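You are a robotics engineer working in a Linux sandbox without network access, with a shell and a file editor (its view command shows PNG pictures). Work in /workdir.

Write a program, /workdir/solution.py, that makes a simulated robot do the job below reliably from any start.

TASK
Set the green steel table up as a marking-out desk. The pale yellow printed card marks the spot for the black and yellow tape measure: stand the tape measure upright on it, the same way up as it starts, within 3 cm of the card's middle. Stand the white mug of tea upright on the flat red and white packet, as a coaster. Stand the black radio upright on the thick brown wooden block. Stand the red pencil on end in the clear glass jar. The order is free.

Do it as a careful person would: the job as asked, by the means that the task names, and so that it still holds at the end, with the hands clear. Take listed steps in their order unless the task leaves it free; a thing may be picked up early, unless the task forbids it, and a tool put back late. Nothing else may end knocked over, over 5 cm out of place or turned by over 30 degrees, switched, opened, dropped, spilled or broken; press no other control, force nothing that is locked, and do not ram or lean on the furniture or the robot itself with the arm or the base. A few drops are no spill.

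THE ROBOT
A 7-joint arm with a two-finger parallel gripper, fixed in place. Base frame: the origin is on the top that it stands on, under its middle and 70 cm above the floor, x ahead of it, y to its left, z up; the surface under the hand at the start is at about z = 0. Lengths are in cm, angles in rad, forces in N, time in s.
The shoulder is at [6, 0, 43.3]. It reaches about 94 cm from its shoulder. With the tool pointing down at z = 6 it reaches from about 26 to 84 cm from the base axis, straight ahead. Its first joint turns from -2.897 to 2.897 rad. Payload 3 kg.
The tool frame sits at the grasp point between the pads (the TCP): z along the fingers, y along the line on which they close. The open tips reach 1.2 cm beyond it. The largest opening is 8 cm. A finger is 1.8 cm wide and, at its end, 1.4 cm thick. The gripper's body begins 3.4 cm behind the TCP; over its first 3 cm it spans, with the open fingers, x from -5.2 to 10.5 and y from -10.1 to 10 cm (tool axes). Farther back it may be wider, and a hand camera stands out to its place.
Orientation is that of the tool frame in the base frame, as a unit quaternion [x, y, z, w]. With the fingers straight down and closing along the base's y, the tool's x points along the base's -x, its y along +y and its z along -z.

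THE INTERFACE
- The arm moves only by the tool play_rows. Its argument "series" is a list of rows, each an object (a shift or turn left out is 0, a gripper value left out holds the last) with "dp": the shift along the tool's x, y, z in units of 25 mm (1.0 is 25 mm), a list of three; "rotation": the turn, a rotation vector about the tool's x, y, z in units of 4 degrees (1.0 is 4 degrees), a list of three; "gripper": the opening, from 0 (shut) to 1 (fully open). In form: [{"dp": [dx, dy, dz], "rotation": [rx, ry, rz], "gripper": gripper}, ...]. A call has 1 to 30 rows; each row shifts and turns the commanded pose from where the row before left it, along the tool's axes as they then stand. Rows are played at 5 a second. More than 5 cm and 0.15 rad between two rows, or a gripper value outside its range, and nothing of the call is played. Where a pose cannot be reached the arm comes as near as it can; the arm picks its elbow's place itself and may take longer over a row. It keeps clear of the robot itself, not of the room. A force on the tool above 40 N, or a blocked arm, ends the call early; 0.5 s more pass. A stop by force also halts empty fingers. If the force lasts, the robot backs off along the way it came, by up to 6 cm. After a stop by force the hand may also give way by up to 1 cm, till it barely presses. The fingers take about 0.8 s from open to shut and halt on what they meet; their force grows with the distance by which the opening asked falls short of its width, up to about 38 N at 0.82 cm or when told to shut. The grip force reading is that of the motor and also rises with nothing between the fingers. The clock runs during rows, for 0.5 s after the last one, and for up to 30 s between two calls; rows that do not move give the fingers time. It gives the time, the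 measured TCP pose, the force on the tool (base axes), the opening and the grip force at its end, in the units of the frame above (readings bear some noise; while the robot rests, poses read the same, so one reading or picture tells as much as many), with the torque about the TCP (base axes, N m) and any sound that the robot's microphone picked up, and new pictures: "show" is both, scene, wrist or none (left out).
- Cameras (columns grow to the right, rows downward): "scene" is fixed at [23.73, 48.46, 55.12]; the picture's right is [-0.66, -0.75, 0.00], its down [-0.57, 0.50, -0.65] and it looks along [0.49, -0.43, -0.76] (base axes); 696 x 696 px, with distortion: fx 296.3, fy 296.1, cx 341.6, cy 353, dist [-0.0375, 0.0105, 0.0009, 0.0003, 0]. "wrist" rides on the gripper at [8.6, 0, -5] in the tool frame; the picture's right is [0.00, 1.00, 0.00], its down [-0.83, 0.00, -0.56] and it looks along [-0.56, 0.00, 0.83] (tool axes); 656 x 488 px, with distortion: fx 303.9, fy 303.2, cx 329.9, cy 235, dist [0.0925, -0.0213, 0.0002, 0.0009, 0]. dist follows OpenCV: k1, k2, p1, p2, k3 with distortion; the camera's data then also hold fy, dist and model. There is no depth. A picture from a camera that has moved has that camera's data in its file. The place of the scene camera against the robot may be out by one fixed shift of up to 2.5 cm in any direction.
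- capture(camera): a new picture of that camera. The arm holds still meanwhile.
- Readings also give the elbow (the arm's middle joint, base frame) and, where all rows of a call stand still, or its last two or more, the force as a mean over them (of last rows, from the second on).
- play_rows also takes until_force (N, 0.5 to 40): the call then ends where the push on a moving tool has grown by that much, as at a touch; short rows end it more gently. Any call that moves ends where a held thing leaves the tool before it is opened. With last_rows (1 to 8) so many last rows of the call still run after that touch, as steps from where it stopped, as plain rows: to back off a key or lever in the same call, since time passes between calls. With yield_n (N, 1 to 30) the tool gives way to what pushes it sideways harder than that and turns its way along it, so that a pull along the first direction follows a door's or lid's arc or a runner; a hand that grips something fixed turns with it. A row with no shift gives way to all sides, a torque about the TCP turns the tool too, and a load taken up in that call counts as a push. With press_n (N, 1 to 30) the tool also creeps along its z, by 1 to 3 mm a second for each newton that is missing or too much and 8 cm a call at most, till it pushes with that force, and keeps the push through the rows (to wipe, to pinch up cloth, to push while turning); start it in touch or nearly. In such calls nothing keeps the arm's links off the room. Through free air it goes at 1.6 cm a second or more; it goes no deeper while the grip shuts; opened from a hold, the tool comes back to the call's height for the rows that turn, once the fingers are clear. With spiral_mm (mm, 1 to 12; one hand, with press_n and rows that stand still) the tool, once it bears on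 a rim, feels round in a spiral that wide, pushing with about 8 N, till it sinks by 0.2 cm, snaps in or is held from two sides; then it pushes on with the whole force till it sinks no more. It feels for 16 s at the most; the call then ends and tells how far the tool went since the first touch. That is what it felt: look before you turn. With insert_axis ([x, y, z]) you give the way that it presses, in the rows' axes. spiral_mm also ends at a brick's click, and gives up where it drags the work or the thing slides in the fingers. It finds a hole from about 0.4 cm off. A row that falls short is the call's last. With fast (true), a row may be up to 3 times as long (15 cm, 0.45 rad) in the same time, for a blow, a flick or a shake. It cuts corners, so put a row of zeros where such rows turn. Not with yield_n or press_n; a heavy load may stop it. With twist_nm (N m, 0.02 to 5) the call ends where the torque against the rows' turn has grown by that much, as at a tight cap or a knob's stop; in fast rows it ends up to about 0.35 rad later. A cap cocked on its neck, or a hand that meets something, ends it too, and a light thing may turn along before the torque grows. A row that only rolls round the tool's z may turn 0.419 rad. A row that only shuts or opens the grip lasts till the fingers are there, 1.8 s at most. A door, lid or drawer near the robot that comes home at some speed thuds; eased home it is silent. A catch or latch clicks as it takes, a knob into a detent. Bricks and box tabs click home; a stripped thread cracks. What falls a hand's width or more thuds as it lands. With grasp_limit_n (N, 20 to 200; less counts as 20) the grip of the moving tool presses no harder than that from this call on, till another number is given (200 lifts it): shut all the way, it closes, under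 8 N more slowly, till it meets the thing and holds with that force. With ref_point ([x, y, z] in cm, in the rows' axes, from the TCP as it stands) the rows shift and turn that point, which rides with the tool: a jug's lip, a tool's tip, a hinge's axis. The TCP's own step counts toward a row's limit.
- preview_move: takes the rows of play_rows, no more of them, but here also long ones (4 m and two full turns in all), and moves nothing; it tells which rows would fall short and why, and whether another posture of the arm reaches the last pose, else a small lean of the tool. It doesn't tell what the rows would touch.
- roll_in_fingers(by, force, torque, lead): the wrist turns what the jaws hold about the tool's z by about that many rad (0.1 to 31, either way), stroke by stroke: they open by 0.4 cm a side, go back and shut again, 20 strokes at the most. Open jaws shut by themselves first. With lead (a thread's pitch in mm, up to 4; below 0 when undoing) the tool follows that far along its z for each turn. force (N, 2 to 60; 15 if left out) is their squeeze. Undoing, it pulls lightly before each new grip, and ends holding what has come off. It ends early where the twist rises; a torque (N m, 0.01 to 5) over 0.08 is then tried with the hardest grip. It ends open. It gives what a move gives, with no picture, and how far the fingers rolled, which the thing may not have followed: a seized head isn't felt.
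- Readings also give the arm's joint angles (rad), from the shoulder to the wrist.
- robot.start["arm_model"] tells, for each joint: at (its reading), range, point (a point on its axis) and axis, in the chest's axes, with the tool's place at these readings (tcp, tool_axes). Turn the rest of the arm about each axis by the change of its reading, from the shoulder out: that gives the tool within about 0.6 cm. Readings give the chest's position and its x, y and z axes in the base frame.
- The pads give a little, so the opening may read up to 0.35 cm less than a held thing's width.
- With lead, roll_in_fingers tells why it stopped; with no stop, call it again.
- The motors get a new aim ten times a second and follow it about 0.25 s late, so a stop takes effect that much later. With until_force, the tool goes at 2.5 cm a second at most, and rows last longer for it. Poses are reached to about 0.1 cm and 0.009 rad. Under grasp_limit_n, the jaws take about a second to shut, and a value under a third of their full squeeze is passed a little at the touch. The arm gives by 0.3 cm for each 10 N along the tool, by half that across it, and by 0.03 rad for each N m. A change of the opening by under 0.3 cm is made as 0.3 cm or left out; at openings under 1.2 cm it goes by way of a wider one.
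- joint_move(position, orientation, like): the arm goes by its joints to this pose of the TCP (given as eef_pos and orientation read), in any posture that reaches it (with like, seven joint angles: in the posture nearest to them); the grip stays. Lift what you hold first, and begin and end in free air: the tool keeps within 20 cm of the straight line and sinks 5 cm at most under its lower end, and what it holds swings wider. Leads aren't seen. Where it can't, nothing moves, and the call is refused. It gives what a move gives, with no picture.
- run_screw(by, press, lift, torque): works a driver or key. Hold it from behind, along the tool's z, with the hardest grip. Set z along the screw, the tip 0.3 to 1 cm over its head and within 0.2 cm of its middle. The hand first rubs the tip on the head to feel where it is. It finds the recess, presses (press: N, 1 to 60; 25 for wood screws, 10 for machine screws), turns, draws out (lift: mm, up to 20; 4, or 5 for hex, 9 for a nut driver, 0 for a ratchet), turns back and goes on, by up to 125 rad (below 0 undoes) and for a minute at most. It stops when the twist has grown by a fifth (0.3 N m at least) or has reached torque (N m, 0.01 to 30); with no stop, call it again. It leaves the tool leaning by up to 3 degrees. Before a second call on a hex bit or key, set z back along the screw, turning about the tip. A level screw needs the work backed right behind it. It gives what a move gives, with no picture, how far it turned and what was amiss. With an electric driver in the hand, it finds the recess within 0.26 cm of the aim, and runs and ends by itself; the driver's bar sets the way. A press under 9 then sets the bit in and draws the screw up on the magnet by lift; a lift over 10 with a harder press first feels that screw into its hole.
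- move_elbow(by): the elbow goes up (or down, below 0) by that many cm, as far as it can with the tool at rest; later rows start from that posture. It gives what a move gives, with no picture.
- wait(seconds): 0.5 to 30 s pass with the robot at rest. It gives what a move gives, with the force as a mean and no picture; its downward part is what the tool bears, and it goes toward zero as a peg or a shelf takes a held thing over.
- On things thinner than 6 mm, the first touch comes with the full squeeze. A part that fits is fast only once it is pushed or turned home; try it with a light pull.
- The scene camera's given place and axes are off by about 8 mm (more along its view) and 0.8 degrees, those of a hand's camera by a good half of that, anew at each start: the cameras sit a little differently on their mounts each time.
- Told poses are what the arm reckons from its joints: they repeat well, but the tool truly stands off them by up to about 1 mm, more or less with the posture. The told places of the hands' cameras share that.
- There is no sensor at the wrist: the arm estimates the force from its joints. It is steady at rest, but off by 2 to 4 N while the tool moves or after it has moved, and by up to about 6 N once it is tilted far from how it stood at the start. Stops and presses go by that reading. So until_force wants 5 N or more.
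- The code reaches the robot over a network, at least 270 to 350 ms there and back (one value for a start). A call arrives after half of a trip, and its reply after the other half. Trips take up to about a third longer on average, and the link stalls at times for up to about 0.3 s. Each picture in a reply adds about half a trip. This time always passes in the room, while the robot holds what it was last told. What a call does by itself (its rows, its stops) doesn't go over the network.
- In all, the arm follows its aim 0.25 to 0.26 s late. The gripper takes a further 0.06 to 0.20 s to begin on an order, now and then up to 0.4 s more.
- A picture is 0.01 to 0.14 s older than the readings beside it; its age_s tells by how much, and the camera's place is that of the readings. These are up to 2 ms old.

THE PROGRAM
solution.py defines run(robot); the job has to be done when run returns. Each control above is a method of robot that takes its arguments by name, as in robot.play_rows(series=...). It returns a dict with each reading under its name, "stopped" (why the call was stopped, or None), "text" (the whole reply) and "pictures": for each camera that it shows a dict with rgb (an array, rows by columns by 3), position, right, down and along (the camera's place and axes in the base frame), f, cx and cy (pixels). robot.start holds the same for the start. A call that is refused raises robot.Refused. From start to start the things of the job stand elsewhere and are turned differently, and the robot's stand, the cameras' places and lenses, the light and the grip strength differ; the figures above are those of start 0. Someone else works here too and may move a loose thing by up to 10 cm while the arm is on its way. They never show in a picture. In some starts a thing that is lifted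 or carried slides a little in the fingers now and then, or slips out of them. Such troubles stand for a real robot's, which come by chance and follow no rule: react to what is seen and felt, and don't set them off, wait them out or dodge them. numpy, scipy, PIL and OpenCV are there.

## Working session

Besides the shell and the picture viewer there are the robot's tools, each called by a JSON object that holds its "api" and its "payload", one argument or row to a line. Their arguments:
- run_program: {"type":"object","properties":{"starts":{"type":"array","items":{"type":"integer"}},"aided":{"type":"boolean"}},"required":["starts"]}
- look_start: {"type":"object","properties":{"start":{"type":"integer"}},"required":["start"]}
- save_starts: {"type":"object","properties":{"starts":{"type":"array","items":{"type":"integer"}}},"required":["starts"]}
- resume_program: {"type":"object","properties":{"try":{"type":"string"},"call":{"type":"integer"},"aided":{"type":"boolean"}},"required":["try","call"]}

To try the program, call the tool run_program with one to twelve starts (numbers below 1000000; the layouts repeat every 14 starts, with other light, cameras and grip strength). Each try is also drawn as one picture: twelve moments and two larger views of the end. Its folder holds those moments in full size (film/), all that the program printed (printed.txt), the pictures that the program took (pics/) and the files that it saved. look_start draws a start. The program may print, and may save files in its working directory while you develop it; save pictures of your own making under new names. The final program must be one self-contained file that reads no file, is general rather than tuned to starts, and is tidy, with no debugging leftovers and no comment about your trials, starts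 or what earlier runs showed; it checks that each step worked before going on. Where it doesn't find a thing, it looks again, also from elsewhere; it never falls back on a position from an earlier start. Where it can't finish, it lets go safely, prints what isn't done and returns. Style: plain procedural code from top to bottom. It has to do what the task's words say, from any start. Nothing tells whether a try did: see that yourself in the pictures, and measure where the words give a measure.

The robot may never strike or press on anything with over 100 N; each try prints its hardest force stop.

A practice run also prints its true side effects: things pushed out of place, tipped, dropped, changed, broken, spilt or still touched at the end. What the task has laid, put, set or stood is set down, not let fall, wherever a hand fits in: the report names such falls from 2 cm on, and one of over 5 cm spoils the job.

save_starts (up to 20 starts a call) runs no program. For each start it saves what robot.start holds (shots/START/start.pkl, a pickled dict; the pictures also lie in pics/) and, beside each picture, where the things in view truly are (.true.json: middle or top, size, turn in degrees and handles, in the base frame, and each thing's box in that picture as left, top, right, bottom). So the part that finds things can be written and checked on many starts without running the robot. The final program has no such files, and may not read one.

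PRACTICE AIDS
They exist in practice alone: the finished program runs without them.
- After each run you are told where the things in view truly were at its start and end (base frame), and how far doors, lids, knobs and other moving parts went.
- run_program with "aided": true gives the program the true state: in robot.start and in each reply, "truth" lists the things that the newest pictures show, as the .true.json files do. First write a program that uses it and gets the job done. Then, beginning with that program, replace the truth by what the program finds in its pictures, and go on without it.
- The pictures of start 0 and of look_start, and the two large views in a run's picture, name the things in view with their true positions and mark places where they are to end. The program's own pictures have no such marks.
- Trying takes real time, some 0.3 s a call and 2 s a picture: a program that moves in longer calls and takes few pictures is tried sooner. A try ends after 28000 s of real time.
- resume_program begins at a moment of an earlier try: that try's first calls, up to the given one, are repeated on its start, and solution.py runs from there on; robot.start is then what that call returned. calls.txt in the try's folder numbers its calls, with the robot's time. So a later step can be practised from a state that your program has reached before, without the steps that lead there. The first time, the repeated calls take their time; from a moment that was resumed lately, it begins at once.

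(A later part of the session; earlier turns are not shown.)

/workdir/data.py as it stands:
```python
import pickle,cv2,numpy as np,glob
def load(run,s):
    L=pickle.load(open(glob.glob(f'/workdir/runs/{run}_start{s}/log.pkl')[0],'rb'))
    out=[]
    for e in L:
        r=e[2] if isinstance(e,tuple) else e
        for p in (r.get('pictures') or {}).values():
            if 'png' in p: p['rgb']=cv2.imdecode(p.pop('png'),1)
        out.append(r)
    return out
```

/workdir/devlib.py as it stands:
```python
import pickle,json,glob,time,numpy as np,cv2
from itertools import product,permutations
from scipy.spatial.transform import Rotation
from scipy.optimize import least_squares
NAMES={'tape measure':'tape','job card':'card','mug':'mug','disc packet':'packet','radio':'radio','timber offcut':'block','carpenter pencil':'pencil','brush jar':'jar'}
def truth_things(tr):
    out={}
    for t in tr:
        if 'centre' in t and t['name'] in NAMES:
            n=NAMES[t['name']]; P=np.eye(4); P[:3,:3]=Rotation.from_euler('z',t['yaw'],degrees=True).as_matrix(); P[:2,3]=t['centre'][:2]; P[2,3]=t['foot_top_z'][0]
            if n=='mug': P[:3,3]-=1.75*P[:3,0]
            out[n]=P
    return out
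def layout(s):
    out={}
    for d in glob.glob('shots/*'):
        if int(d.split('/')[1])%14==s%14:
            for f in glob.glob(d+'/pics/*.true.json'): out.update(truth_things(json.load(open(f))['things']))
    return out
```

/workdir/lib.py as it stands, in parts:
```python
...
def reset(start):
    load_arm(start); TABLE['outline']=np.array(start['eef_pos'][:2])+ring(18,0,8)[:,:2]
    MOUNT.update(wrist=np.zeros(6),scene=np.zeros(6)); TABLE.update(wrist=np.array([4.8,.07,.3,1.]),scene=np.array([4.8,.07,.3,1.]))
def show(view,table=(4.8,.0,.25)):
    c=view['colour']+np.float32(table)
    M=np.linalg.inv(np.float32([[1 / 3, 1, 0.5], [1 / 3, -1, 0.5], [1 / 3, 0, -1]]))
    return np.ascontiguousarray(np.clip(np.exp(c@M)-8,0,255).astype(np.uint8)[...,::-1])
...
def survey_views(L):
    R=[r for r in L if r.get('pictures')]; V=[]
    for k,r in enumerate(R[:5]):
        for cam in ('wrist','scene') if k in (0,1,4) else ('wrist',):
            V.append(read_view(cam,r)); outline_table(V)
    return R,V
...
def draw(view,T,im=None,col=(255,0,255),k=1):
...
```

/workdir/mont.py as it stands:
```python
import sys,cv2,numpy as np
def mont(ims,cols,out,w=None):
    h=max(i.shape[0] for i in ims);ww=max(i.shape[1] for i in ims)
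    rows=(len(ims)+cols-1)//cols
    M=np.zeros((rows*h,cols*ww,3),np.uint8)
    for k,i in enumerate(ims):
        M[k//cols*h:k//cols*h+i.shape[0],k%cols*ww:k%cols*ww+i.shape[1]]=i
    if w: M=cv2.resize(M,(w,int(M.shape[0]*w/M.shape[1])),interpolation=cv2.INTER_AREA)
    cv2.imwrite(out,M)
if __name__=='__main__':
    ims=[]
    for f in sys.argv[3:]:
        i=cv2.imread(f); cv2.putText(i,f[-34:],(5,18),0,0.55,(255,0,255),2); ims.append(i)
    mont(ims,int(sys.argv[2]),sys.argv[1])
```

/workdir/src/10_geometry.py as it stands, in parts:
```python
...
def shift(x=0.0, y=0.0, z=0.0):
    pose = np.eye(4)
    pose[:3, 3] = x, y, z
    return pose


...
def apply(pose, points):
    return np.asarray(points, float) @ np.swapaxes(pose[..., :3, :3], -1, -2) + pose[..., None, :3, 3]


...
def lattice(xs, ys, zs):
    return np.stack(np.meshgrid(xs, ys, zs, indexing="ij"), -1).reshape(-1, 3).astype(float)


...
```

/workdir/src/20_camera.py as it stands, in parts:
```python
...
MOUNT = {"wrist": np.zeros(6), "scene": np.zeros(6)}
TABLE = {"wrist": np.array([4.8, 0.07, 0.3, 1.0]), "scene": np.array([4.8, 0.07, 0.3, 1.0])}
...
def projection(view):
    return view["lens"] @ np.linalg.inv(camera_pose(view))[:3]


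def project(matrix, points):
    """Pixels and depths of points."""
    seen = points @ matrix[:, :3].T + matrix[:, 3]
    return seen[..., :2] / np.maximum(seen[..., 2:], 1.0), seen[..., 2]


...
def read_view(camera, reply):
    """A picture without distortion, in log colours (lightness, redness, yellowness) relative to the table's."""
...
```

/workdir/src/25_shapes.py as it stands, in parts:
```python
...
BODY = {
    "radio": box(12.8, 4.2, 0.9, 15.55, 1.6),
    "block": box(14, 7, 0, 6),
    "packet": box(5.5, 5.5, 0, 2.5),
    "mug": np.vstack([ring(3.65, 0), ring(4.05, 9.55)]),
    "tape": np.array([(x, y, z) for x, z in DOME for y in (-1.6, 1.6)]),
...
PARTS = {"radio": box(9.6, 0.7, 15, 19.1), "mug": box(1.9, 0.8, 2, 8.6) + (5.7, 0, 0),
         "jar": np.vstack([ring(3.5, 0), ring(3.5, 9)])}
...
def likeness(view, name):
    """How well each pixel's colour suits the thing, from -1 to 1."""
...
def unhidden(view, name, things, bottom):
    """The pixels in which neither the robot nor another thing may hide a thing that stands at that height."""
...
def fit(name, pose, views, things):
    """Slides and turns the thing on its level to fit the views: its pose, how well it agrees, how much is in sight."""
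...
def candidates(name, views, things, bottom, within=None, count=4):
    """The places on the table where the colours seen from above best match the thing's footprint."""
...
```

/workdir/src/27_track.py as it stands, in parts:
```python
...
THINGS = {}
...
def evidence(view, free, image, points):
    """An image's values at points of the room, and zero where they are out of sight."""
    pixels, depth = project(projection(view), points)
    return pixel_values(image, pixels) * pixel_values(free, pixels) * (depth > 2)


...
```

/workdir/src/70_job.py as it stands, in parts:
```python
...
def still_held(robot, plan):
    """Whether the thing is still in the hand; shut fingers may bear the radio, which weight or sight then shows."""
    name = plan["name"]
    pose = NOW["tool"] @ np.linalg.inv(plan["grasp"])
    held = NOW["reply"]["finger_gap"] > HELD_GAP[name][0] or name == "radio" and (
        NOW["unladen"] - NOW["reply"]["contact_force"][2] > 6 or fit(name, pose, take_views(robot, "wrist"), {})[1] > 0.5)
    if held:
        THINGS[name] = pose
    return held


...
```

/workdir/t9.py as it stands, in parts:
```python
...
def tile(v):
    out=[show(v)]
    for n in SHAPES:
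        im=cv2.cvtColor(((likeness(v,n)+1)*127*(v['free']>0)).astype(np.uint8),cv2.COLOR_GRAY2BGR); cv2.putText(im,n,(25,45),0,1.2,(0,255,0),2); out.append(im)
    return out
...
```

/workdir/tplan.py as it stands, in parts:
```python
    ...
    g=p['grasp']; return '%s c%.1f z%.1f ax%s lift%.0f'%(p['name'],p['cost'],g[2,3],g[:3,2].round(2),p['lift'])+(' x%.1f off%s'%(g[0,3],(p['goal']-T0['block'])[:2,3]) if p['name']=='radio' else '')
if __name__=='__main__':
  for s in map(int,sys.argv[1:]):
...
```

```bash
cd /workdir && python3 rep.py 007; grep -n -A28 'PLAN mug' runs/007_start8/dev.txt | sed 's/ q \[.*\]//' | cut -c1-200 | head -70
```

```text
0 : [#18 joint_move REFUSED it found no way there; nothing moved] [#19 joint_move REFUSED it found no way there; nothing moved] pencil->jar c2.4 dz-0.03 OK | mug->packet c0.0 dz0.13 OK | tape->card c0.3 dz-0.01 OK | radio->block c2.6 dz-0.02 OK |
2 : mug->packet c0.9 dz0.14 OK | tape->card c7.2 dz0.00 OK | pencil->jar c3.8 dz-0.03 OK | radio->block c1.3 dz-0.20 OK |
3 : tape->card c0.4 dz0.06 OK | pencil->jar c2.4 {track jar UNSURE q0.24 s0.89 (55.4 35.4 0.0 y0)} NOCARRY dz11.09 dz-0.04 FAIL | pencil->jar c2.4 [#75 play_ 18  t256 [54.92, 22.13, 9.33] F [0.9, 1.9, -1.0] gap 0.0 stopped in row 13: the held thing left the tool] NOCARRY dz-1.23 LOST pencil LOST pencil FAIL | pencil->jar c2.7 [#90 play_ 18  t302 [55.03, 23.26, 4.49] F [1.1, 1.3, -1.1] gap 0.0 stopped in row 7: the held thing left the tool] NOCARRY dz-5.98 LOST pencil LOST pencil FAIL | mug->packet c0.0 dz0.15 OK | radio->block c4.7 dz-0.48 OK | {track jar UNSURE q0.49 s2.00 (55.4 35.4 0.0 y0)} {LOCATE jar False} pencil->jar c3.1 [#154 play_ 18  t485 [54.97, 23.41, 4.89] F [1.7, 1.4, -0.5] gap 0.0 stopped in row 8: the held thing left the tool] NOCARRY dz-5.58 LOST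 pencil LOST pencil FAIL | pencil->jar c3.1 {track jar UNSURE q0.47 s0.91 (55.8 35.2 0.0 y0)} {track jar UNSURE q0.45 s0.36 (55.8 35.2 0.0 y0)} dz-0.00 OK |
4 : PLAN NONE of 0 mug->None c6.3 dz0.01 FAIL | tape->card c0.1 dz0.01 OK | radio->block c0.8 dz-0.34 OK | pencil->jar c2.2 dz0.02 OK | mug->packet c0.9 dz0.21 OK |
5 : tape->card c0.1 dz-0.05 OK | pencil->jar c2.3 dz0.05 FAIL | {track jar UNSURE q0.49 s2.00 (38.4 55.0 0.0 y0)} {LOCATE jar False} {track(side) pencil sure q0.69 s1.00 (37.6 54.3 5.8 y-117)} {track jar UNSURE q0.34 s1.00 (38.4 55.0 0.0 y0)} {LOCATE jar False} OK | mug->packet c1.7 dz2.57 OK | radio->block c5.3 dz0.11 OK | {track jar UNSURE q0.38 s1.19 (38.3 55.0 0.0 y0)} {LOCATE jar False} {track jar UNSURE q0.26 s0.86 (38.3 55.0 0.0 y0)} {LOCATE jar False} {LOCATE pencil False} {track pencil UNSURE q0.00 s0.00 (37.6 54.3 5.8 y-117)} {LOCATE pencil False}
7 : tape->card c1.3 dz-0.02 OK | mug->packet c0.0 {track(side) radio sure q0.91 s0.62 (59.3 31.5 0.0 y126)} dz1.05 OK | radio->block c2.5 dz-0.07 OK | pencil->jar c4.6 dz-0.13 [#103 joint_move REFUSED it found no way there; nothing moved] FAIL | PLAN NONE of 0 PLAN NONE of 0 FAIL | PLAN NONE of 0 PLAN NONE of 0 FAIL | PLAN NONE of 0 PLAN NONE of 0 FAIL | PLAN NONE of 0 PLAN NONE of 0 FAIL | PLAN NONE of 0 PLAN NONE of 0 FAIL |
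8 : mug->packet c0.4 [#22 play_ 18  t78 [59.68, -53.5, 12.94] F [-0.3, 0.7, 1.9] gap 0.0 stopped in row 14: the held thing left the tool] NOCARRY dz3.24 LOST mug LOST mug FAIL | mug->packet c0.5 {track mug UNSURE q0.37 s0.81 (56.0 -52.9 0.0 y-51)} nopick FAIL | {track mug UNSURE q0.48 s0.88 (56.0 -52.9 0.0 y-51)} {LOCATE mug False} mug->packet c0.5 {track mug UNSURE q0.27 s0.81 (56.5 -52.8 0.0 y-51)} nopick FAIL | tape->card c0.0 dz-0.03 OK | pencil->jar c2.3 dz0.03 OK | radio->block c1.1 dz-0.07 OK | mug->packet c0.5 {track mug UNSURE q0.26 s0.81 (56.5 -52.8 0.0 y-51)} nopick FAIL | mug->packet c0.5 {track mug UNSURE q0.32 s0.81 (56.2 -52.9 0.0 y-51)} nopick FAIL | mug->packet c0.5 {track mug UNSURE q0.34 s0.81 (56.1 -53.0 0.0 y-51)} nopick FAIL |
22:PLAN mug->packet c0.4 g[-2.7  2.7  7.2] ax[-0. -0. -1.] lift5 place(63.9 -52.5 9.7 y50)
23-   #14 play_ 11  t58 [40.2, -54.07, 16.19] F [1.7, 2.0, 1.5] gap 3.24
24-   #15 play_ 1 both t59 [40.19, -54.07, 16.21] F [1.7, 2.0, 1.5] gap 3.24
25-  track mug sure q0.84 s1.00 (42.7 -57.0 0.0 y-3)
26-   #16 play_ 6  t63 [40.19, -54.15, 11.38] F [0.5, -0.4, 2.4] gap 3.24
27-   #17 play_ 1 both t64 [40.19, -54.15, 11.4] F [0.5, -0.4, 2.5] gap 3.24
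28-  track mug sure q0.83 s0.91 (42.6 -57.0 0.0 y-3)
29-   #18 play_ 6  t67 [40.12, -54.25, 7.19] F [0.4, 1.0, 1.5] gap 3.24
30-   #19 play_ 1 both t68 [40.12, -54.25, 7.21] F [0.4, 1.0, 1.5] gap 3.24
31-  track mug sure q0.86 s0.59 (42.7 -57.1 0.0 y-3)
32-   #20 play_ 3  t71 [40.15, -54.28, 7.29] F [1.1, -0.7, 2.3] gap 0.56
33-PICK mug True
34-   #21 play_ 10  t74 [40.14, -54.19, 12.53] F [2.6, 0.2, -4.8] gap 0.56
35-   #22 play_ 18  t78 [59.68, -53.5, 12.94] F [-0.3, 0.7, 1.9] gap 0.0 stopped in row 14: the held thing left the tool
36-CARRY mug->packet False dz 3.24
37-LOST mug
38-LOST mug
39-   #23 play_ 16  t82 [52.72, -46.54, 39.89] F [1.5, 0.9, -0.7] gap 0.0
40-   #24 joint 0  t84 [43.83, -54.05, 39.96] F [0.7, -1.2, 1.2] gap 0.0
41-   #25 play_ 1 both t85 [43.84, -54.04, 39.96] F [0.8, -1.0, 1.2] gap 0.0
42-  LOCATE mug True (56.0 -52.9 0.0 y-51)
43-  track mug sure q0.00 s1.00 (56.0 -52.9 0.0 y-51)
44-JOB mug try 1 in_place False cpu 41
45-   #26 joint 0  t116 [49.64, -49.52, 40.0] F [0.1, -0.9, -0.2] gap 0.0
46:PLAN mug->packet c0.5 g[-2.7 -2.7  7.2] ax[ 0. -0. -1.] lift5 place(63.4 -53.3 9.7 y65)
47-   #28 play_ 11  t120 [52.21, -52.53, 16.19] F [0.5, 1.6, -0.9] gap 3.2
48-   #29 play_ 1 both t121 [52.21, -52.53, 16.22] F [0.5, 1.6, -1.0] gap 3.2
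49-  track mug UNSURE q0.37 s0.81 (56.0 -52.9 0.0 y-51)
50-PICK mug False
51-JOB mug try 2 in_place False cpu 73
52-   #30 play_ 14  t146 [49.7, -49.49, 40.01] F [-0.5, 1.0, 0.6] gap 3.2
53-   #31 joint 0  t148 [53.32, -46.02, 39.97] F [-1.1, -1.0, 2.1] gap 3.2
54-   #32 play_ 1 both t149 [53.32, -46.02, 39.97] F [-1.0, -1.0, 2.1] gap 3.2
55-  track mug UNSURE q0.48 s0.88 (56.0 -52.9 0.0 y-51)
56-  LOCATE mug False 
57-   #33 joint 0  t153 [50.32, -48.92, 40.0] F [1.6, 0.5, 0.8] gap 3.2
58-   #34 play_ 1 wrist t154 [50.33, -48.92, 40.01] F [1.6, 0.5, 0.7] gap 3.2
59-  track mug sure q0.69 s0.81 (56.5 -52.8 0.0 y-51)
60-   #35 joint 0  t158 [49.9, -49.26, 39.98] F [0.3, 0.5, 0.8] gap 3.2
61:PLAN mug->packet c0.5 g[-2.7 -2.7  7.2] ax[ 0. -0. -1.] lift5 place(63.4 -53.3 9.7 y65)
62-   #37 play_ 11  t162 [52.74, -52.45, 16.26] F [0.0, 0.1, -0.9] gap 3.2
63-   #38 play_ 1 both t163 [52.72, -52.43, 16.25] F [-0.2, 0.0, -1.0] gap 3.2
64-  track mug UNSURE q0.27 s0.81 (56.5 -52.8 0.0 y-51)
65-PICK mug False
66-JOB mug try 3 in_place False cpu 95
67-   #39 play_ 14  t188 [49.94, -49.28, 40.01] F [0.2, 0.5, -0.9] gap 3.2
68-   #40 joint 0  t191 [43.54, -46.82, 40.05] F [0.7, 0.2, -0.7] gap 3.2
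69-PLAN tape->card c0.0 g[-0.   0.   4.5] ax[ 0.  0. -1.] lift5 place(46.4 -33.1 4.6 y-176)
70-   #42 play_ 12  t195 [43.52, -46.78, 13.47] F [-0.4, 0.9, -0.8] gap 6.2
71-   #43 play_ 1 both t196 [43.52, -46.78, 13.49] F [-0.4, 0.8, -0.8] gap 6.2
72-  track tape sure q0.95 s1.00 (43.5 -46.8 0.0 y-1)
73-   #44 play_ 6  t199 [43.54, -46.8, 8.68] F [1.6, 0.0, -1.0] gap 6.2
74-   #45 play_ 1 both t200 [43.54, -46.8, 8.69] F [1.6, 0.0, -0.9] gap 6.2
75-  track tape sure q0.95 s1.00 (43.5 -46.8 0.0 y-1)
76-   #46 play_ 6  t204 [43.56, -46.8, 4.51] F [0.0, 0.1, 0.7] gap 6.2
77-   #47 play_ 1 both t205 [43.56, -46.8, 4.5] F [0.0, 0.2, 0.9] gap 6.2
78-  track tape sure q0.87 s0.84 (43.5 -46.8 0.0 y-1)
79-   #48 play_ 3  t208 [43.55, -46.81, 4.51] F [-0.2, 0.2, 1.0] gap 3.2
80-PICK tape True
81-   #49 play_ 10  t210 [43.58, -46.77, 9.8] F [-0.2, 2.0, -3.3] gap 3.2
82-   #50 play_ 11  t214 [46.43, -33.07, 9.81] F [1.4, 0.5, -3.4] gap 3.2
83-   #51 play_ 1 both t215 [46.42, -33.09, 9.8] F [1.5, 0.5, -3.5] gap 3.2
84-  track card sure q1.21 s0.69 (46.4 -33.1 0.0 y154)
85-   #52 play_ 6  t218 [46.49, -33.07, 7.14] F [0.4, 1.1, -2.5] gap 3.2
86-   #53 play_ 26  t223 [46.46, -33.09, 4.56] F [1.6, -0.2, -1.6] gap 3.2 stopped in row 20: the force on the tool changed by as much as was asked
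87-   #54 play_ 1 both t224 [46.47, -33.1, 4.57] F [1.6, -0.3, -1.9] gap 3.2
88-  track card sure q0.88 s0.67 (46.4 -33.0 0.0 y154)
89-CARRY tape->card True dz -0.03
--
170:PLAN mug->packet c0.5 g[-2.7 -2.7  7.2] ax[ 0. -0. -1.] lift5 place(63.4 -53.3 9.7 y65)
```

View /workdir/runs/007_start8/film.png

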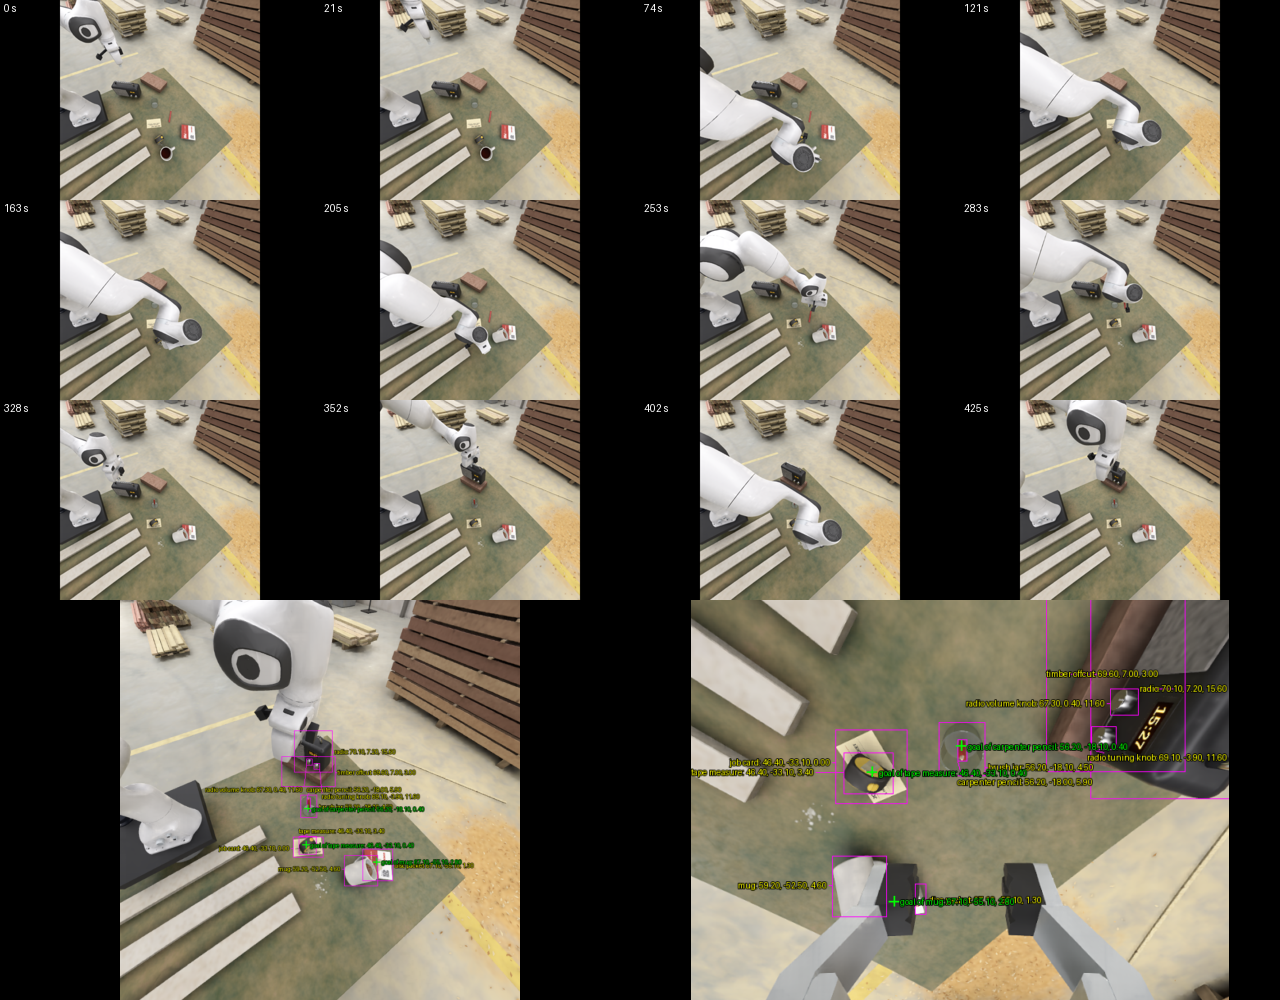

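```bash
cd /workdir && for s in 5 7; do grep -A22 'PLAN mug' runs/007_start$s/dev.txt | sed 's/ q \[.*\]//' | cut -c1-150 | sed -n '1p;11,23p'; done; grep -A14 'PICK pencil' runs/007_start3/dev.txt | grep -v track | sed 's/ q \[.*\]//' | cut -c1-130 | grep -A4 PICK
cat > u6.py <<'E'
from lib import *
o=[]
for s in (5,7):
    L=load('007',s); reset(L[0]); M,T,TH=pickle.load(open(f'runs/007_start{s}/state.pkl','rb')); MOUNT.update(M); TABLE.update(T)
    idx=[i for i,r in enumerate(L) if r.get('pictures') and .3<r['finger_gap']<.9]
    for i in [max(j for j in range(idx[0]) if L[j].get('pictures'))]+idx[:2]:
        r=L[i]; v=read_view('wrist',r); im=draw(v,{'mug':r['things']['mug']}); cv2.putText(im,'%d #%d'%(s,r['n']),(30,40),0,1,(0,255,0),2); o.append(cv2.resize(im,None,fx=.7,fy=.7,interpolation=cv2.INTER_AREA))
mont(o,3,'v/a.png')
E
python3 u6.py
```

```text
PLAN mug->packet c1.7 g[2.7 2.6 7.6] ax[-0.12  0.12 -0.98] lift5 place(44.8 41.4 10.1 y-13)
   #76 play_ 3  t238 [32.01, 13.12, 7.59] F [0.7, 1.3, 5.8] gap 0.57
PICK mug True
   #77 play_ 11  t241 [34.74, 14.45, 12.89] F [-1.2, -0.4, -4.1] gap 0.46
   #78 play_ 18  t245 [44.22, 36.18, 12.81] F [-2.1, -2.2, -3.6] gap 0.42
   #79 play_ 1 both t246 [44.23, 36.17, 12.82] F [-2.0, -2.2, -3.5] gap 0.42
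  track packet sure q0.97 s1.05 (43.7 37.6 0.0 y62)
   #80 play_ 5  t249 [44.8, 41.39, 12.89] F [-0.1, -1.1, -3.8] gap 0.42
   #81 play_ 1 both t250 [44.77, 41.39, 12.84] F [-0.2, -1.5, -3.0] gap 0.42
  track packet sure q0.98 s1.19 (43.8 37.6 0.0 y62)
   #82 play_ 4  t252 [44.7, 41.36, 12.69] F [-1.9, -0.7, -0.4] gap 0.42
   #83 play_ 26  t254 [44.69, 41.36, 12.64] F [-1.2, 1.2, -2.6] gap 0.42 stopped in row 4: the force on the tool changed by as much as was asked
   #84 play_ 1 both t254 [44.69, 41.36, 12.64] F [-1.1, 0.8, -2.7] gap 0.42
  track packet sure q0.98 s1.17 (43.8 37.7 0.0 y62)
PLAN mug->packet c0.0 g[-1.9  3.2  7.2] ax[-0. -0. -1.] lift5 place(44.2 -27.9 9.7 y167)
   #41 play_ 3  t143 [32.27, -42.55, 7.23] F [1.0, 1.0, 1.8] gap 0.48
PICK mug True
   #42 play_ 10  t146 [32.24, -42.5, 12.48] F [0.3, 0.9, -5.6] gap 0.45
   #43 play_ 14  t149 [44.2, -27.87, 12.47] F [0.1, 0.2, -5.2] gap 0.45
   #44 play_ 1 both t150 [44.2, -27.88, 12.48] F [0.1, 0.0, -4.9] gap 0.45
  track(side) radio sure q0.91 s0.62 (59.3 31.5 0.0 y126)
  track packet sure q0.92 s0.86 (45.0 -24.2 0.0 y77)
   #45 play_ 4  t153 [44.19, -27.9, 12.24] F [0.1, 0.1, -4.8] gap 0.45
   #46 play_ 26  t157 [44.16, -27.93, 10.74] F [-0.2, 0.1, -3.4] gap 0.45 stopped in row 14: the force on the tool changed by as much as was asked
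   #47 play_ 1 both t158 [44.23, -27.88, 10.75] F [-0.6, 0.1, -3.9] gap 0.45
  track packet sure q0.96 s0.70 (45.0 -24.1 0.0 y77)
CARRY mug->packet True dz 1.05
   #48 play_ 3  t160 [44.22, -27.87, 10.74] F [-0.2, 0.7, -1.4] gap 3.23
PICK pencil True
   #47 play_ 18  t159 [54.92, 22.2, 11.51] F [1.8, 0.9, -1.3] gap 1.23
   #48 play_ 18  t164 [54.97, 22.16, 21.59] F [1.3, 1.1, -2.5] gap 1.23
   #49 play_ 21  t169 [55.91, 28.2, 21.65] F [0.0, 1.2, -2.6] gap 1.23
   #50 play_ 1 both t170 [55.92, 28.19, 21.65] F [0.2, 0.8, -2.6] gap 1.23
--
PICK pencil True
   #75 play_ 18  t256 [54.92, 22.13, 9.33] F [0.9, 1.9, -1.0] gap 0.0 stopped in row 13: the held thing left the tool
CARRY pencil->jar False dz -1.23
LOST pencil
LOST pencil
--
PICK pencil True
   #90 play_ 18  t302 [55.03, 23.26, 4.49] F [1.1, 1.3, -1.1] gap 0.0 stopped in row 7: the held thing left the tool
CARRY pencil->jar False dz -5.98
LOST pencil
LOST pencil
--
PICK pencil True
   #154 play_ 18  t485 [54.97, 23.41, 4.89] F [1.7, 1.4, -0.5] gap 0.0 stopped in row 8: the held thing left the tool
CARRY pencil->jar False dz -5.58
LOST pencil
LOST pencil
--
PICK pencil True
   #169 play_ 18  t520 [54.94, 23.53, 11.51] F [2.4, 1.2, -1.0] gap 1.23
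   #170 play_ 18  t524 [54.96, 23.5, 21.54] F [2.4, 0.9, -1.3] gap 1.23
   #171 play_ 19  t529 [55.67, 28.65, 21.58] F [1.0, 0.6, -0.4] gap 1.23
   #172 play_ 19  t534 [55.8, 34.04, 21.62] F [0.6, 1.6, -2.2] gap 1.23
```

View /workdir/v/a.png

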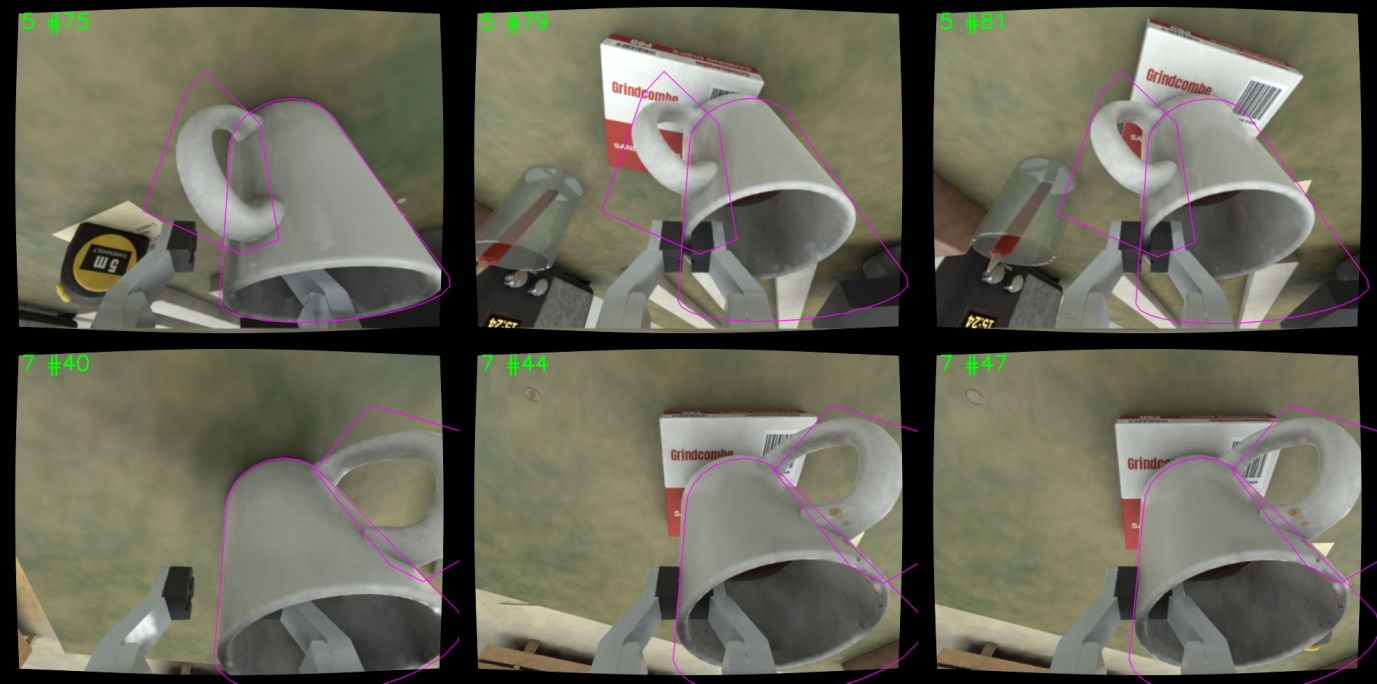

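```bash
cd /workdir && grep -A12 'CARRY pencil' runs/007_start7/dev.txt | cut -c1-190; grep -B4 -A5 'REFUSED' runs/007_start0/dev.txt | cut -c1-190;  grep -A16 'CARRY pencil' runs/007_start5/dev.txt | cut -c1-150
cat > u7.py <<'E'
from lib import *
def views_of(run,s):
    L=load(run,s); reset(L[0]); M,T,TH=pickle.load(open(f'runs/{run}_start{s}/state.pkl','rb')); MOUNT.update(M); TABLE.update(T)
    return L,TH
def crop(v,n,P,label,size=110,things={}):
    px,dep=project(projection(v),apply(P,np.vstack([BODY[n],PARTS.get(n,BODY[n])])))
    c=(px.max(0)+px.min(0))/2; h=max(np.ptp(px,axis=0).max()*.75,25); px=px[:len(BODY[n])]
    if dep.min()<2 or not(0<c[0]<v['free'].shape[1] and 0<c[1]<v['free'].shape[0]): return None
    A=np.float32([[size/h,0,size-c[0]*size/h],[0,size/h,size-c[1]*size/h]])
    a=cv2.warpAffine(show(v)//np.where(v['free']>0,1,2).astype(np.uint8)[...,None],A,(2*size,2*size),flags=cv2.INTER_CUBIC)
    b=cv2.cvtColor(cv2.warpAffine(((likeness(v,n)+1)*127).astype(np.uint8),A,(2*size,2*size)),cv2.COLOR_GRAY2BGR)
    cv2.polylines(b,[cv2.convexHull((px@A[:,:2].T+A[:,2]).astype(np.int32))],True,(255,0,255))
    cv2.putText(b,label,(3,14),0,.5,(0,255,0)); return np.vstack([a,b])
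if __name__=='__main__':
  o=[]
  for s,J in ((3,shift(55.6,35.3)),(5,shift(38.5,54.9))):
    L,TH=views_of('007',s); oo=[]
    for r in L:
        for cam in r.get('pictures') or ():
            v=read_view(cam,r); T=r.get('things') or {}; P,q,sight=fit('jar',J,[v],T)
            if sight>.5 and q<.55: oo.append(crop(v,'jar',J,'%d #%d %s q%.2f'%(s,r.get('n',0),cam[0],q)))
    oo=[x for x in oo if x is not None]; print(s,len(oo)); o+=oo[::max(1,len(oo)//8)][:8]
  mont(o,8,'v/a.png')
E
python3 u7.py
```

```text
CARRY pencil->jar True dz -0.13
   #100 play_ 3  t290 [62.98, 8.39, 10.43] F [-0.4, 1.8, 1.0] gap 3.55 q [-0.5, 1.2, 0.4, 1.3, 0.5, 1.6, -2.5]
   #101 play_ 7  t293 [64.29, 6.14, 13.74] F [-0.3, 0.5, -0.2] gap 3.55 q [-0.5, 1.2, 0.4, 1.3, 0.5, 1.7, -2.4]
   #102 play_ 17  t297 [68.86, -1.85, 39.99] F [-0.5, 1.8, -0.8] gap 3.55 q [-0.6, 1.0, 0.5, 1.0, 0.6, 2.1, -2.1]
   #103 joint_move REFUSED it found no way there; nothing moved
   #104 joint 0  t300 [71.82, -4.72, 39.98] F [0.2, 0.0, -0.7] gap 3.55 q [-0.0, 0.3, 0.0, 1.8, -0.2, 0.9, -2.2]
   #105 play_ 1 both t301 [71.83, -4.73, 39.98] F [0.3, 0.0, -0.8] gap 3.55 q [-0.0, 0.3, 0.0, 1.8, -0.2, 0.9, -2.2]
  LOCATE pencil True (50.0 -25.2 2.5 y-103)
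  track pencil sure q0.00 s0.00 (50.0 -25.2 2.5 y-103)
JOB pencil try 1 in_place False cpu 66
PLAN NONE of 0
PLAN NONE of 0
JOB pencil try 2 in_place False cpu 66
  LOCATE tape True (36.2 -13.2 0.0 y134)
  LOCATE card True (38.7 11.4 0.0 y78)
  LOCATE pencil True (49.2 18.6 0.0 y153)
  LOCATE jar True (66.5 16.5 0.0 y0)
   #18 joint_move REFUSED it found no way there; nothing moved
   #19 joint_move REFUSED it found no way there; nothing moved
   #20 joint 0  t65 [43.19, 21.75, 39.97] F [0.1, -0.7, 0.1] gap 7.99 q [0.6, -0.4, -0.0, 2.6, -0.2, 0.9, -2.0]
PLAN pencil->jar c2.4 g[4.6 0.  1.4] ax[-0.17  0.   -0.98] lift12 place(66.7 15.5 10.5 y-75)
   #22 play_ 14  t69 [44.53, 21.12, 10.41] F [0.9, -0.4, 0.5] gap 3.59 q [0.6, 0.5, -0.2, 2.5, -0.8, 0.1, -1.4]
   #23 play_ 1 both t70 [44.51, 21.12, 10.43] F [0.9, -0.2, 0.4] gap 3.59 q [0.6, 0.5, -0.2, 2.5, -0.8, 0.1, -1.4]
  track pencil sure q1.00 s1.00 (49.2 18.6 0.0 y153)
CARRY pencil->jar True dz 0.05
   #57 play_ 3  t183 [39.52, 54.44, 10.61] F [-0.3, -1.2, 3.7] gap 3.61 q [0.4, 1.2, 0.4, 1.4, 0.8, 1.4, -2.4]
   #58 play_ 7  t185 [41.65, 53.13, 13.88] F [-2.1, -1.7, 0.6] gap 3.61 q [0.4, 1.2, 0.4, 1.4, 0.8, 1.4, -2.4]
   #59 play_ 17  t190 [49.62, 48.51, 40.03] F [-0.9, -2.6, -0.3] gap 3.61 q [0.2, 0.8, 0.5, 1.3, 0.8, 1.7, -2.1]
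   #60 joint 0  t192 [41.14, 55.21, 40.04] F [1.1, -1.7, 1.2] gap 3.61 q [1.0, 0.3, 0.0, 1.8, -0.2, 1.0, -2.0]
   #61 play_ 1 both t194 [41.16, 55.2, 40.0] F [1.2, -1.8, 1.2] gap 3.61 q [1.0, 0.3, 0.0, 1.8, -0.2, 1.0, -2.0]
  LOCATE pencil True (43.2 38.2 2.5 y-119)
  track pencil sure q0.00 s0.00 (43.2 38.2 2.5 y-119)
JOB pencil try 1 in_place False cpu 67
   #62 joint 0  t204 [41.4, 54.94, 40.02] F [-0.9, -0.2, 2.1] gap 3.61 q [1.0, 0.3, 0.0, 1.8, -0.2, 1.0, -2.0]
   #63 play_ 1 both t205 [41.4, 54.94, 40.01] F [-0.9, -0.1, 2.1] gap 3.61 q [1.0, 0.3, 0.0, 1.8, -0.2, 1.0, -2.0]
  track jar UNSURE q0.49 s2.00 (38.4 55.0 0.0 y0)
  LOCATE jar False 
   #64 joint 0  t209 [36.9, 52.38, 40.01] F [-1.1, 0.6, 0.8] gap 3.61 q [1.0, 0.3, 0.0, 1.7, -0.0, 1.3, 0.0]
   #65 play_ 1 wrist t210 [36.89, 52.37, 39.99] F [-1.1, 0.6, 0.8] gap 3.61 q [1.0, 0.3, 0.0, 1.7, -0.0, 1.3, 0.0]
  LOCATE pencil True (37.6 54.3 5.8 y-117)
  track(side) pencil sure q0.69 s1.00 (37.6 54.3 5.8 y-117)
3 49
5 8
```

View /workdir/v/a.png

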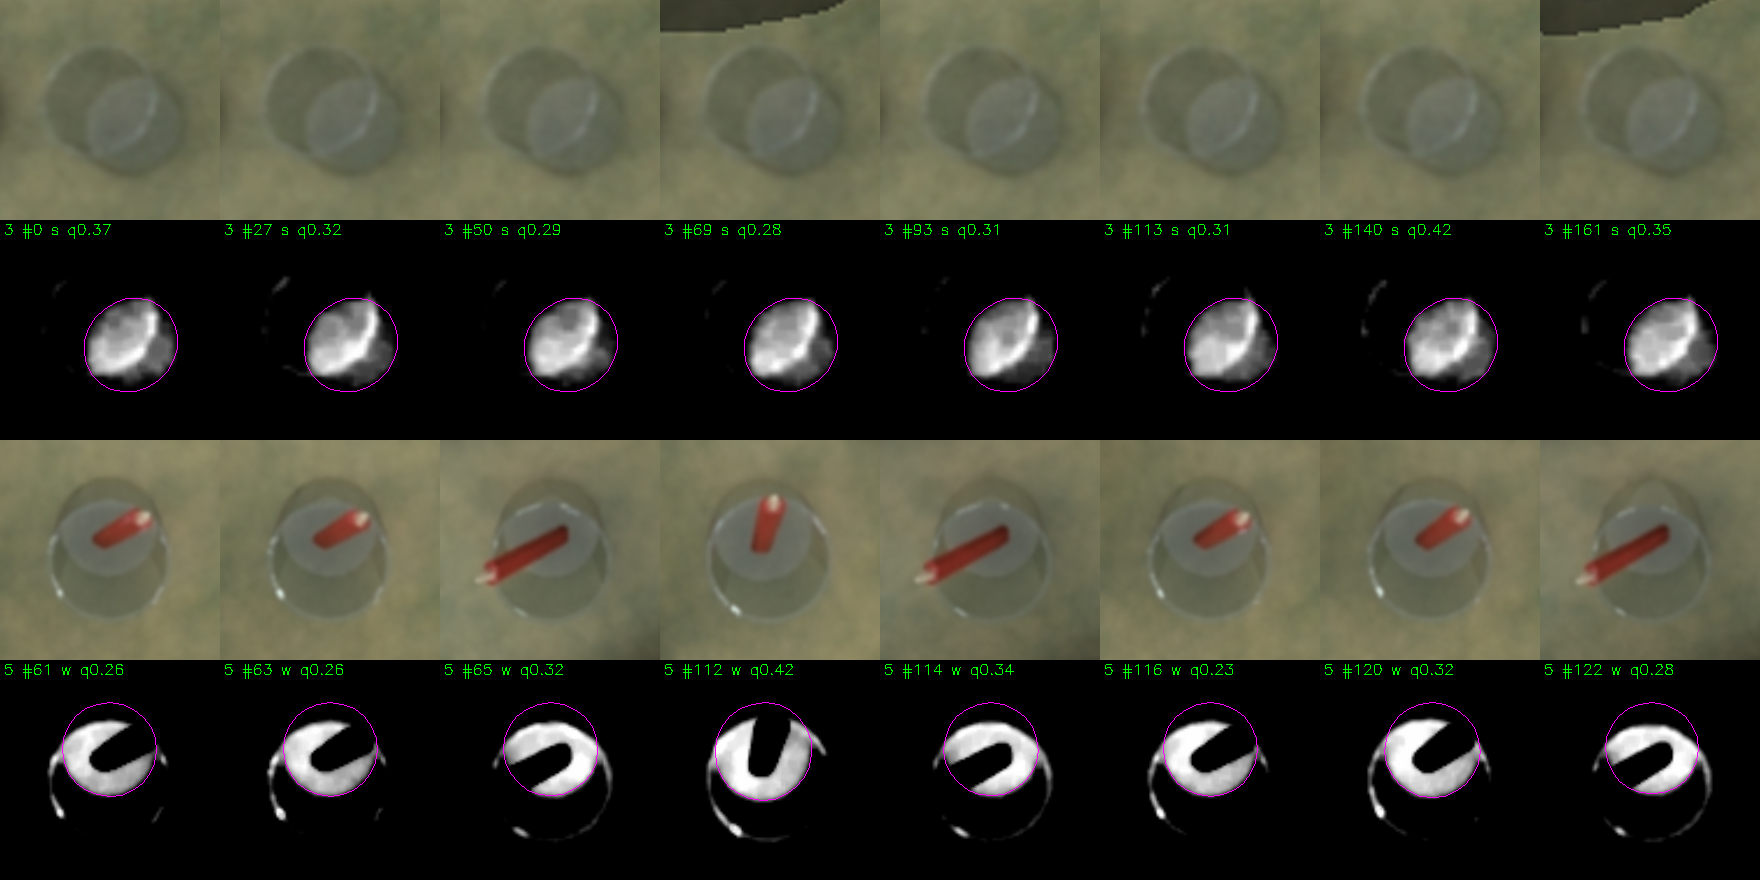

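```bash
cd /workdir && cat > u8.py <<'E'
from u7 import *
import lib
def score(views):
    feet, heads = (apply(THINGS["jar"], lattice(*[np.arange(-size, size + 0.1, 0.6)] * 2, (z,))) for size, z in ((2.4, 0.4), (4.2, 11.2)))
    feet, heads = np.repeat(feet, len(heads), 0), np.tile(heads, (len(feet), 1))
    points = feet[:, None] + np.linspace(0.1, 0.95, 9)[:, None] * (heads - feet)[:, None]
    frees = [unhidden(view, "pencil", THINGS, 0.0) for view in views]
    ev=[evidence(view, free, likeness(view, "pencil"), points) for view, free in zip(views, frees)]
    b=np.argmax(sum(e.mean(1) for e in ev))
    return [(evidence(v,f,v['colour'][...,1].copy(),points[b:b+1])[0].round(2)) for v,f in zip(views,frees)],[e[b].mean().round(2) for e in ev]
o=[]
for s,ns in ((5,(61,65,112)),(7,(105,))):
    L,TH=views_of('007',s)
    for r in L:
        if r.get('n') in ns:
            THINGS.clear(); THINGS.update(r['things']); V=[read_view(c,r) for c in r['pictures']]
            print(s,r['n'],[v['camera'] for v in V],*score(V))
            print('  ',[(p[:3,3].round(1),round(q,2),round(sg,2)) for p,q,sg in [fit('pencil',c,V,THINGS) for c in candidates('pencil',V,THINGS,2.5)]])
            o+=[crop(v,'jar',THINGS['jar'],'%d %d'%(s,r['n']),90) for v in V]
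mont([x[:180] for x in o if x is not None],8,'v/a.png')
E
python3 u8.py; ls shots | wc -l
```

```text
5 61 ['scene', 'wrist'] [array([0.02, 0.08, 0.1 , 0.12, 0.05, 0.  , 0.  , 0.  , 0.  ], dtype=float32), array([0.58, 0.66, 0.71, 0.73, 0.75, 0.77, 0.78, 0.79, 0.77], dtype=float32)] [np.float32(-0.56), np.float32(1.0)]
   [(array([39.7, 40.1,  2.5]), np.float64(0.54), 2.0), (array([43.3, 38.2,  2.5]), np.float64(0.66), 2.0), (array([43.2, 38.2,  2.5]), np.float64(0.67), 2.0), (array([38.9, 38.5,  2.5]), np.float64(0.46), 2.0)]
5 65 ['wrist'] [array([0.72, 0.72, 0.72, 0.71, 0.71, 0.7 , 0.69, 0.67, 0.64], dtype=float32)] [np.float32(1.0)]
   [(array([39.4, 40. ,  2.5]), np.float64(0.62), 1.0), (array([43.5, 39. ,  2.5]), np.float64(0.53), 1.0), (array([43. , 38.1,  2.5]), np.float64(0.69), 1.0), (array([43. , 54.9,  2.5]), np.float64(0.28), 1.0)]
5 112 ['scene', 'wrist'] [array([ 0.06,  0.05,  0.02, -0.01, -0.02, -0.  ,  0.  ,  0.  ,  0.  ], dtype=float32), array([0.64, 0.66, 0.67, 0.68, 0.69, 0.7 , 0.7 , 0.69, 0.66], dtype=float32)] [np.float32(-0.57), np.float32(1.0)]
   [(array([39.6, 40. ,  2.5]), np.float64(0.75), 0.53), (array([46.1, 42. ,  2.5]), np.float64(0.48), 0.7), (array([27.5, 30.5,  2.5]), 0.0, 0.0), (array([42.1, 36.2,  2.5]), np.float64(0.48), 0.25)]
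7 105 ['scene', 'wrist'] [array([0.08, 0.12, 0.15, 0.18, 0.21, 0.52, 0.6 , 0.62, 0.5 ], dtype=float32), array([0.38, 0.92, 0.91, 0.91, 0.87, 0.83, 0.76, 0.68, 0.59], dtype=float32)] [np.float32(-0.09), np.float32(0.93)]
   [(array([ 50. , -25.2,   2.5]), np.float64(0.68), 1.09), (array([ 44.2, -28.6,   2.5]), np.float64(0.43), 0.95), (array([ 50.7, -21.7,   2.5]), np.float64(0.35), 0.84), (array([ 49.2, -28.8,   2.5]), np.float64(0.19), 1.42)]
20
```

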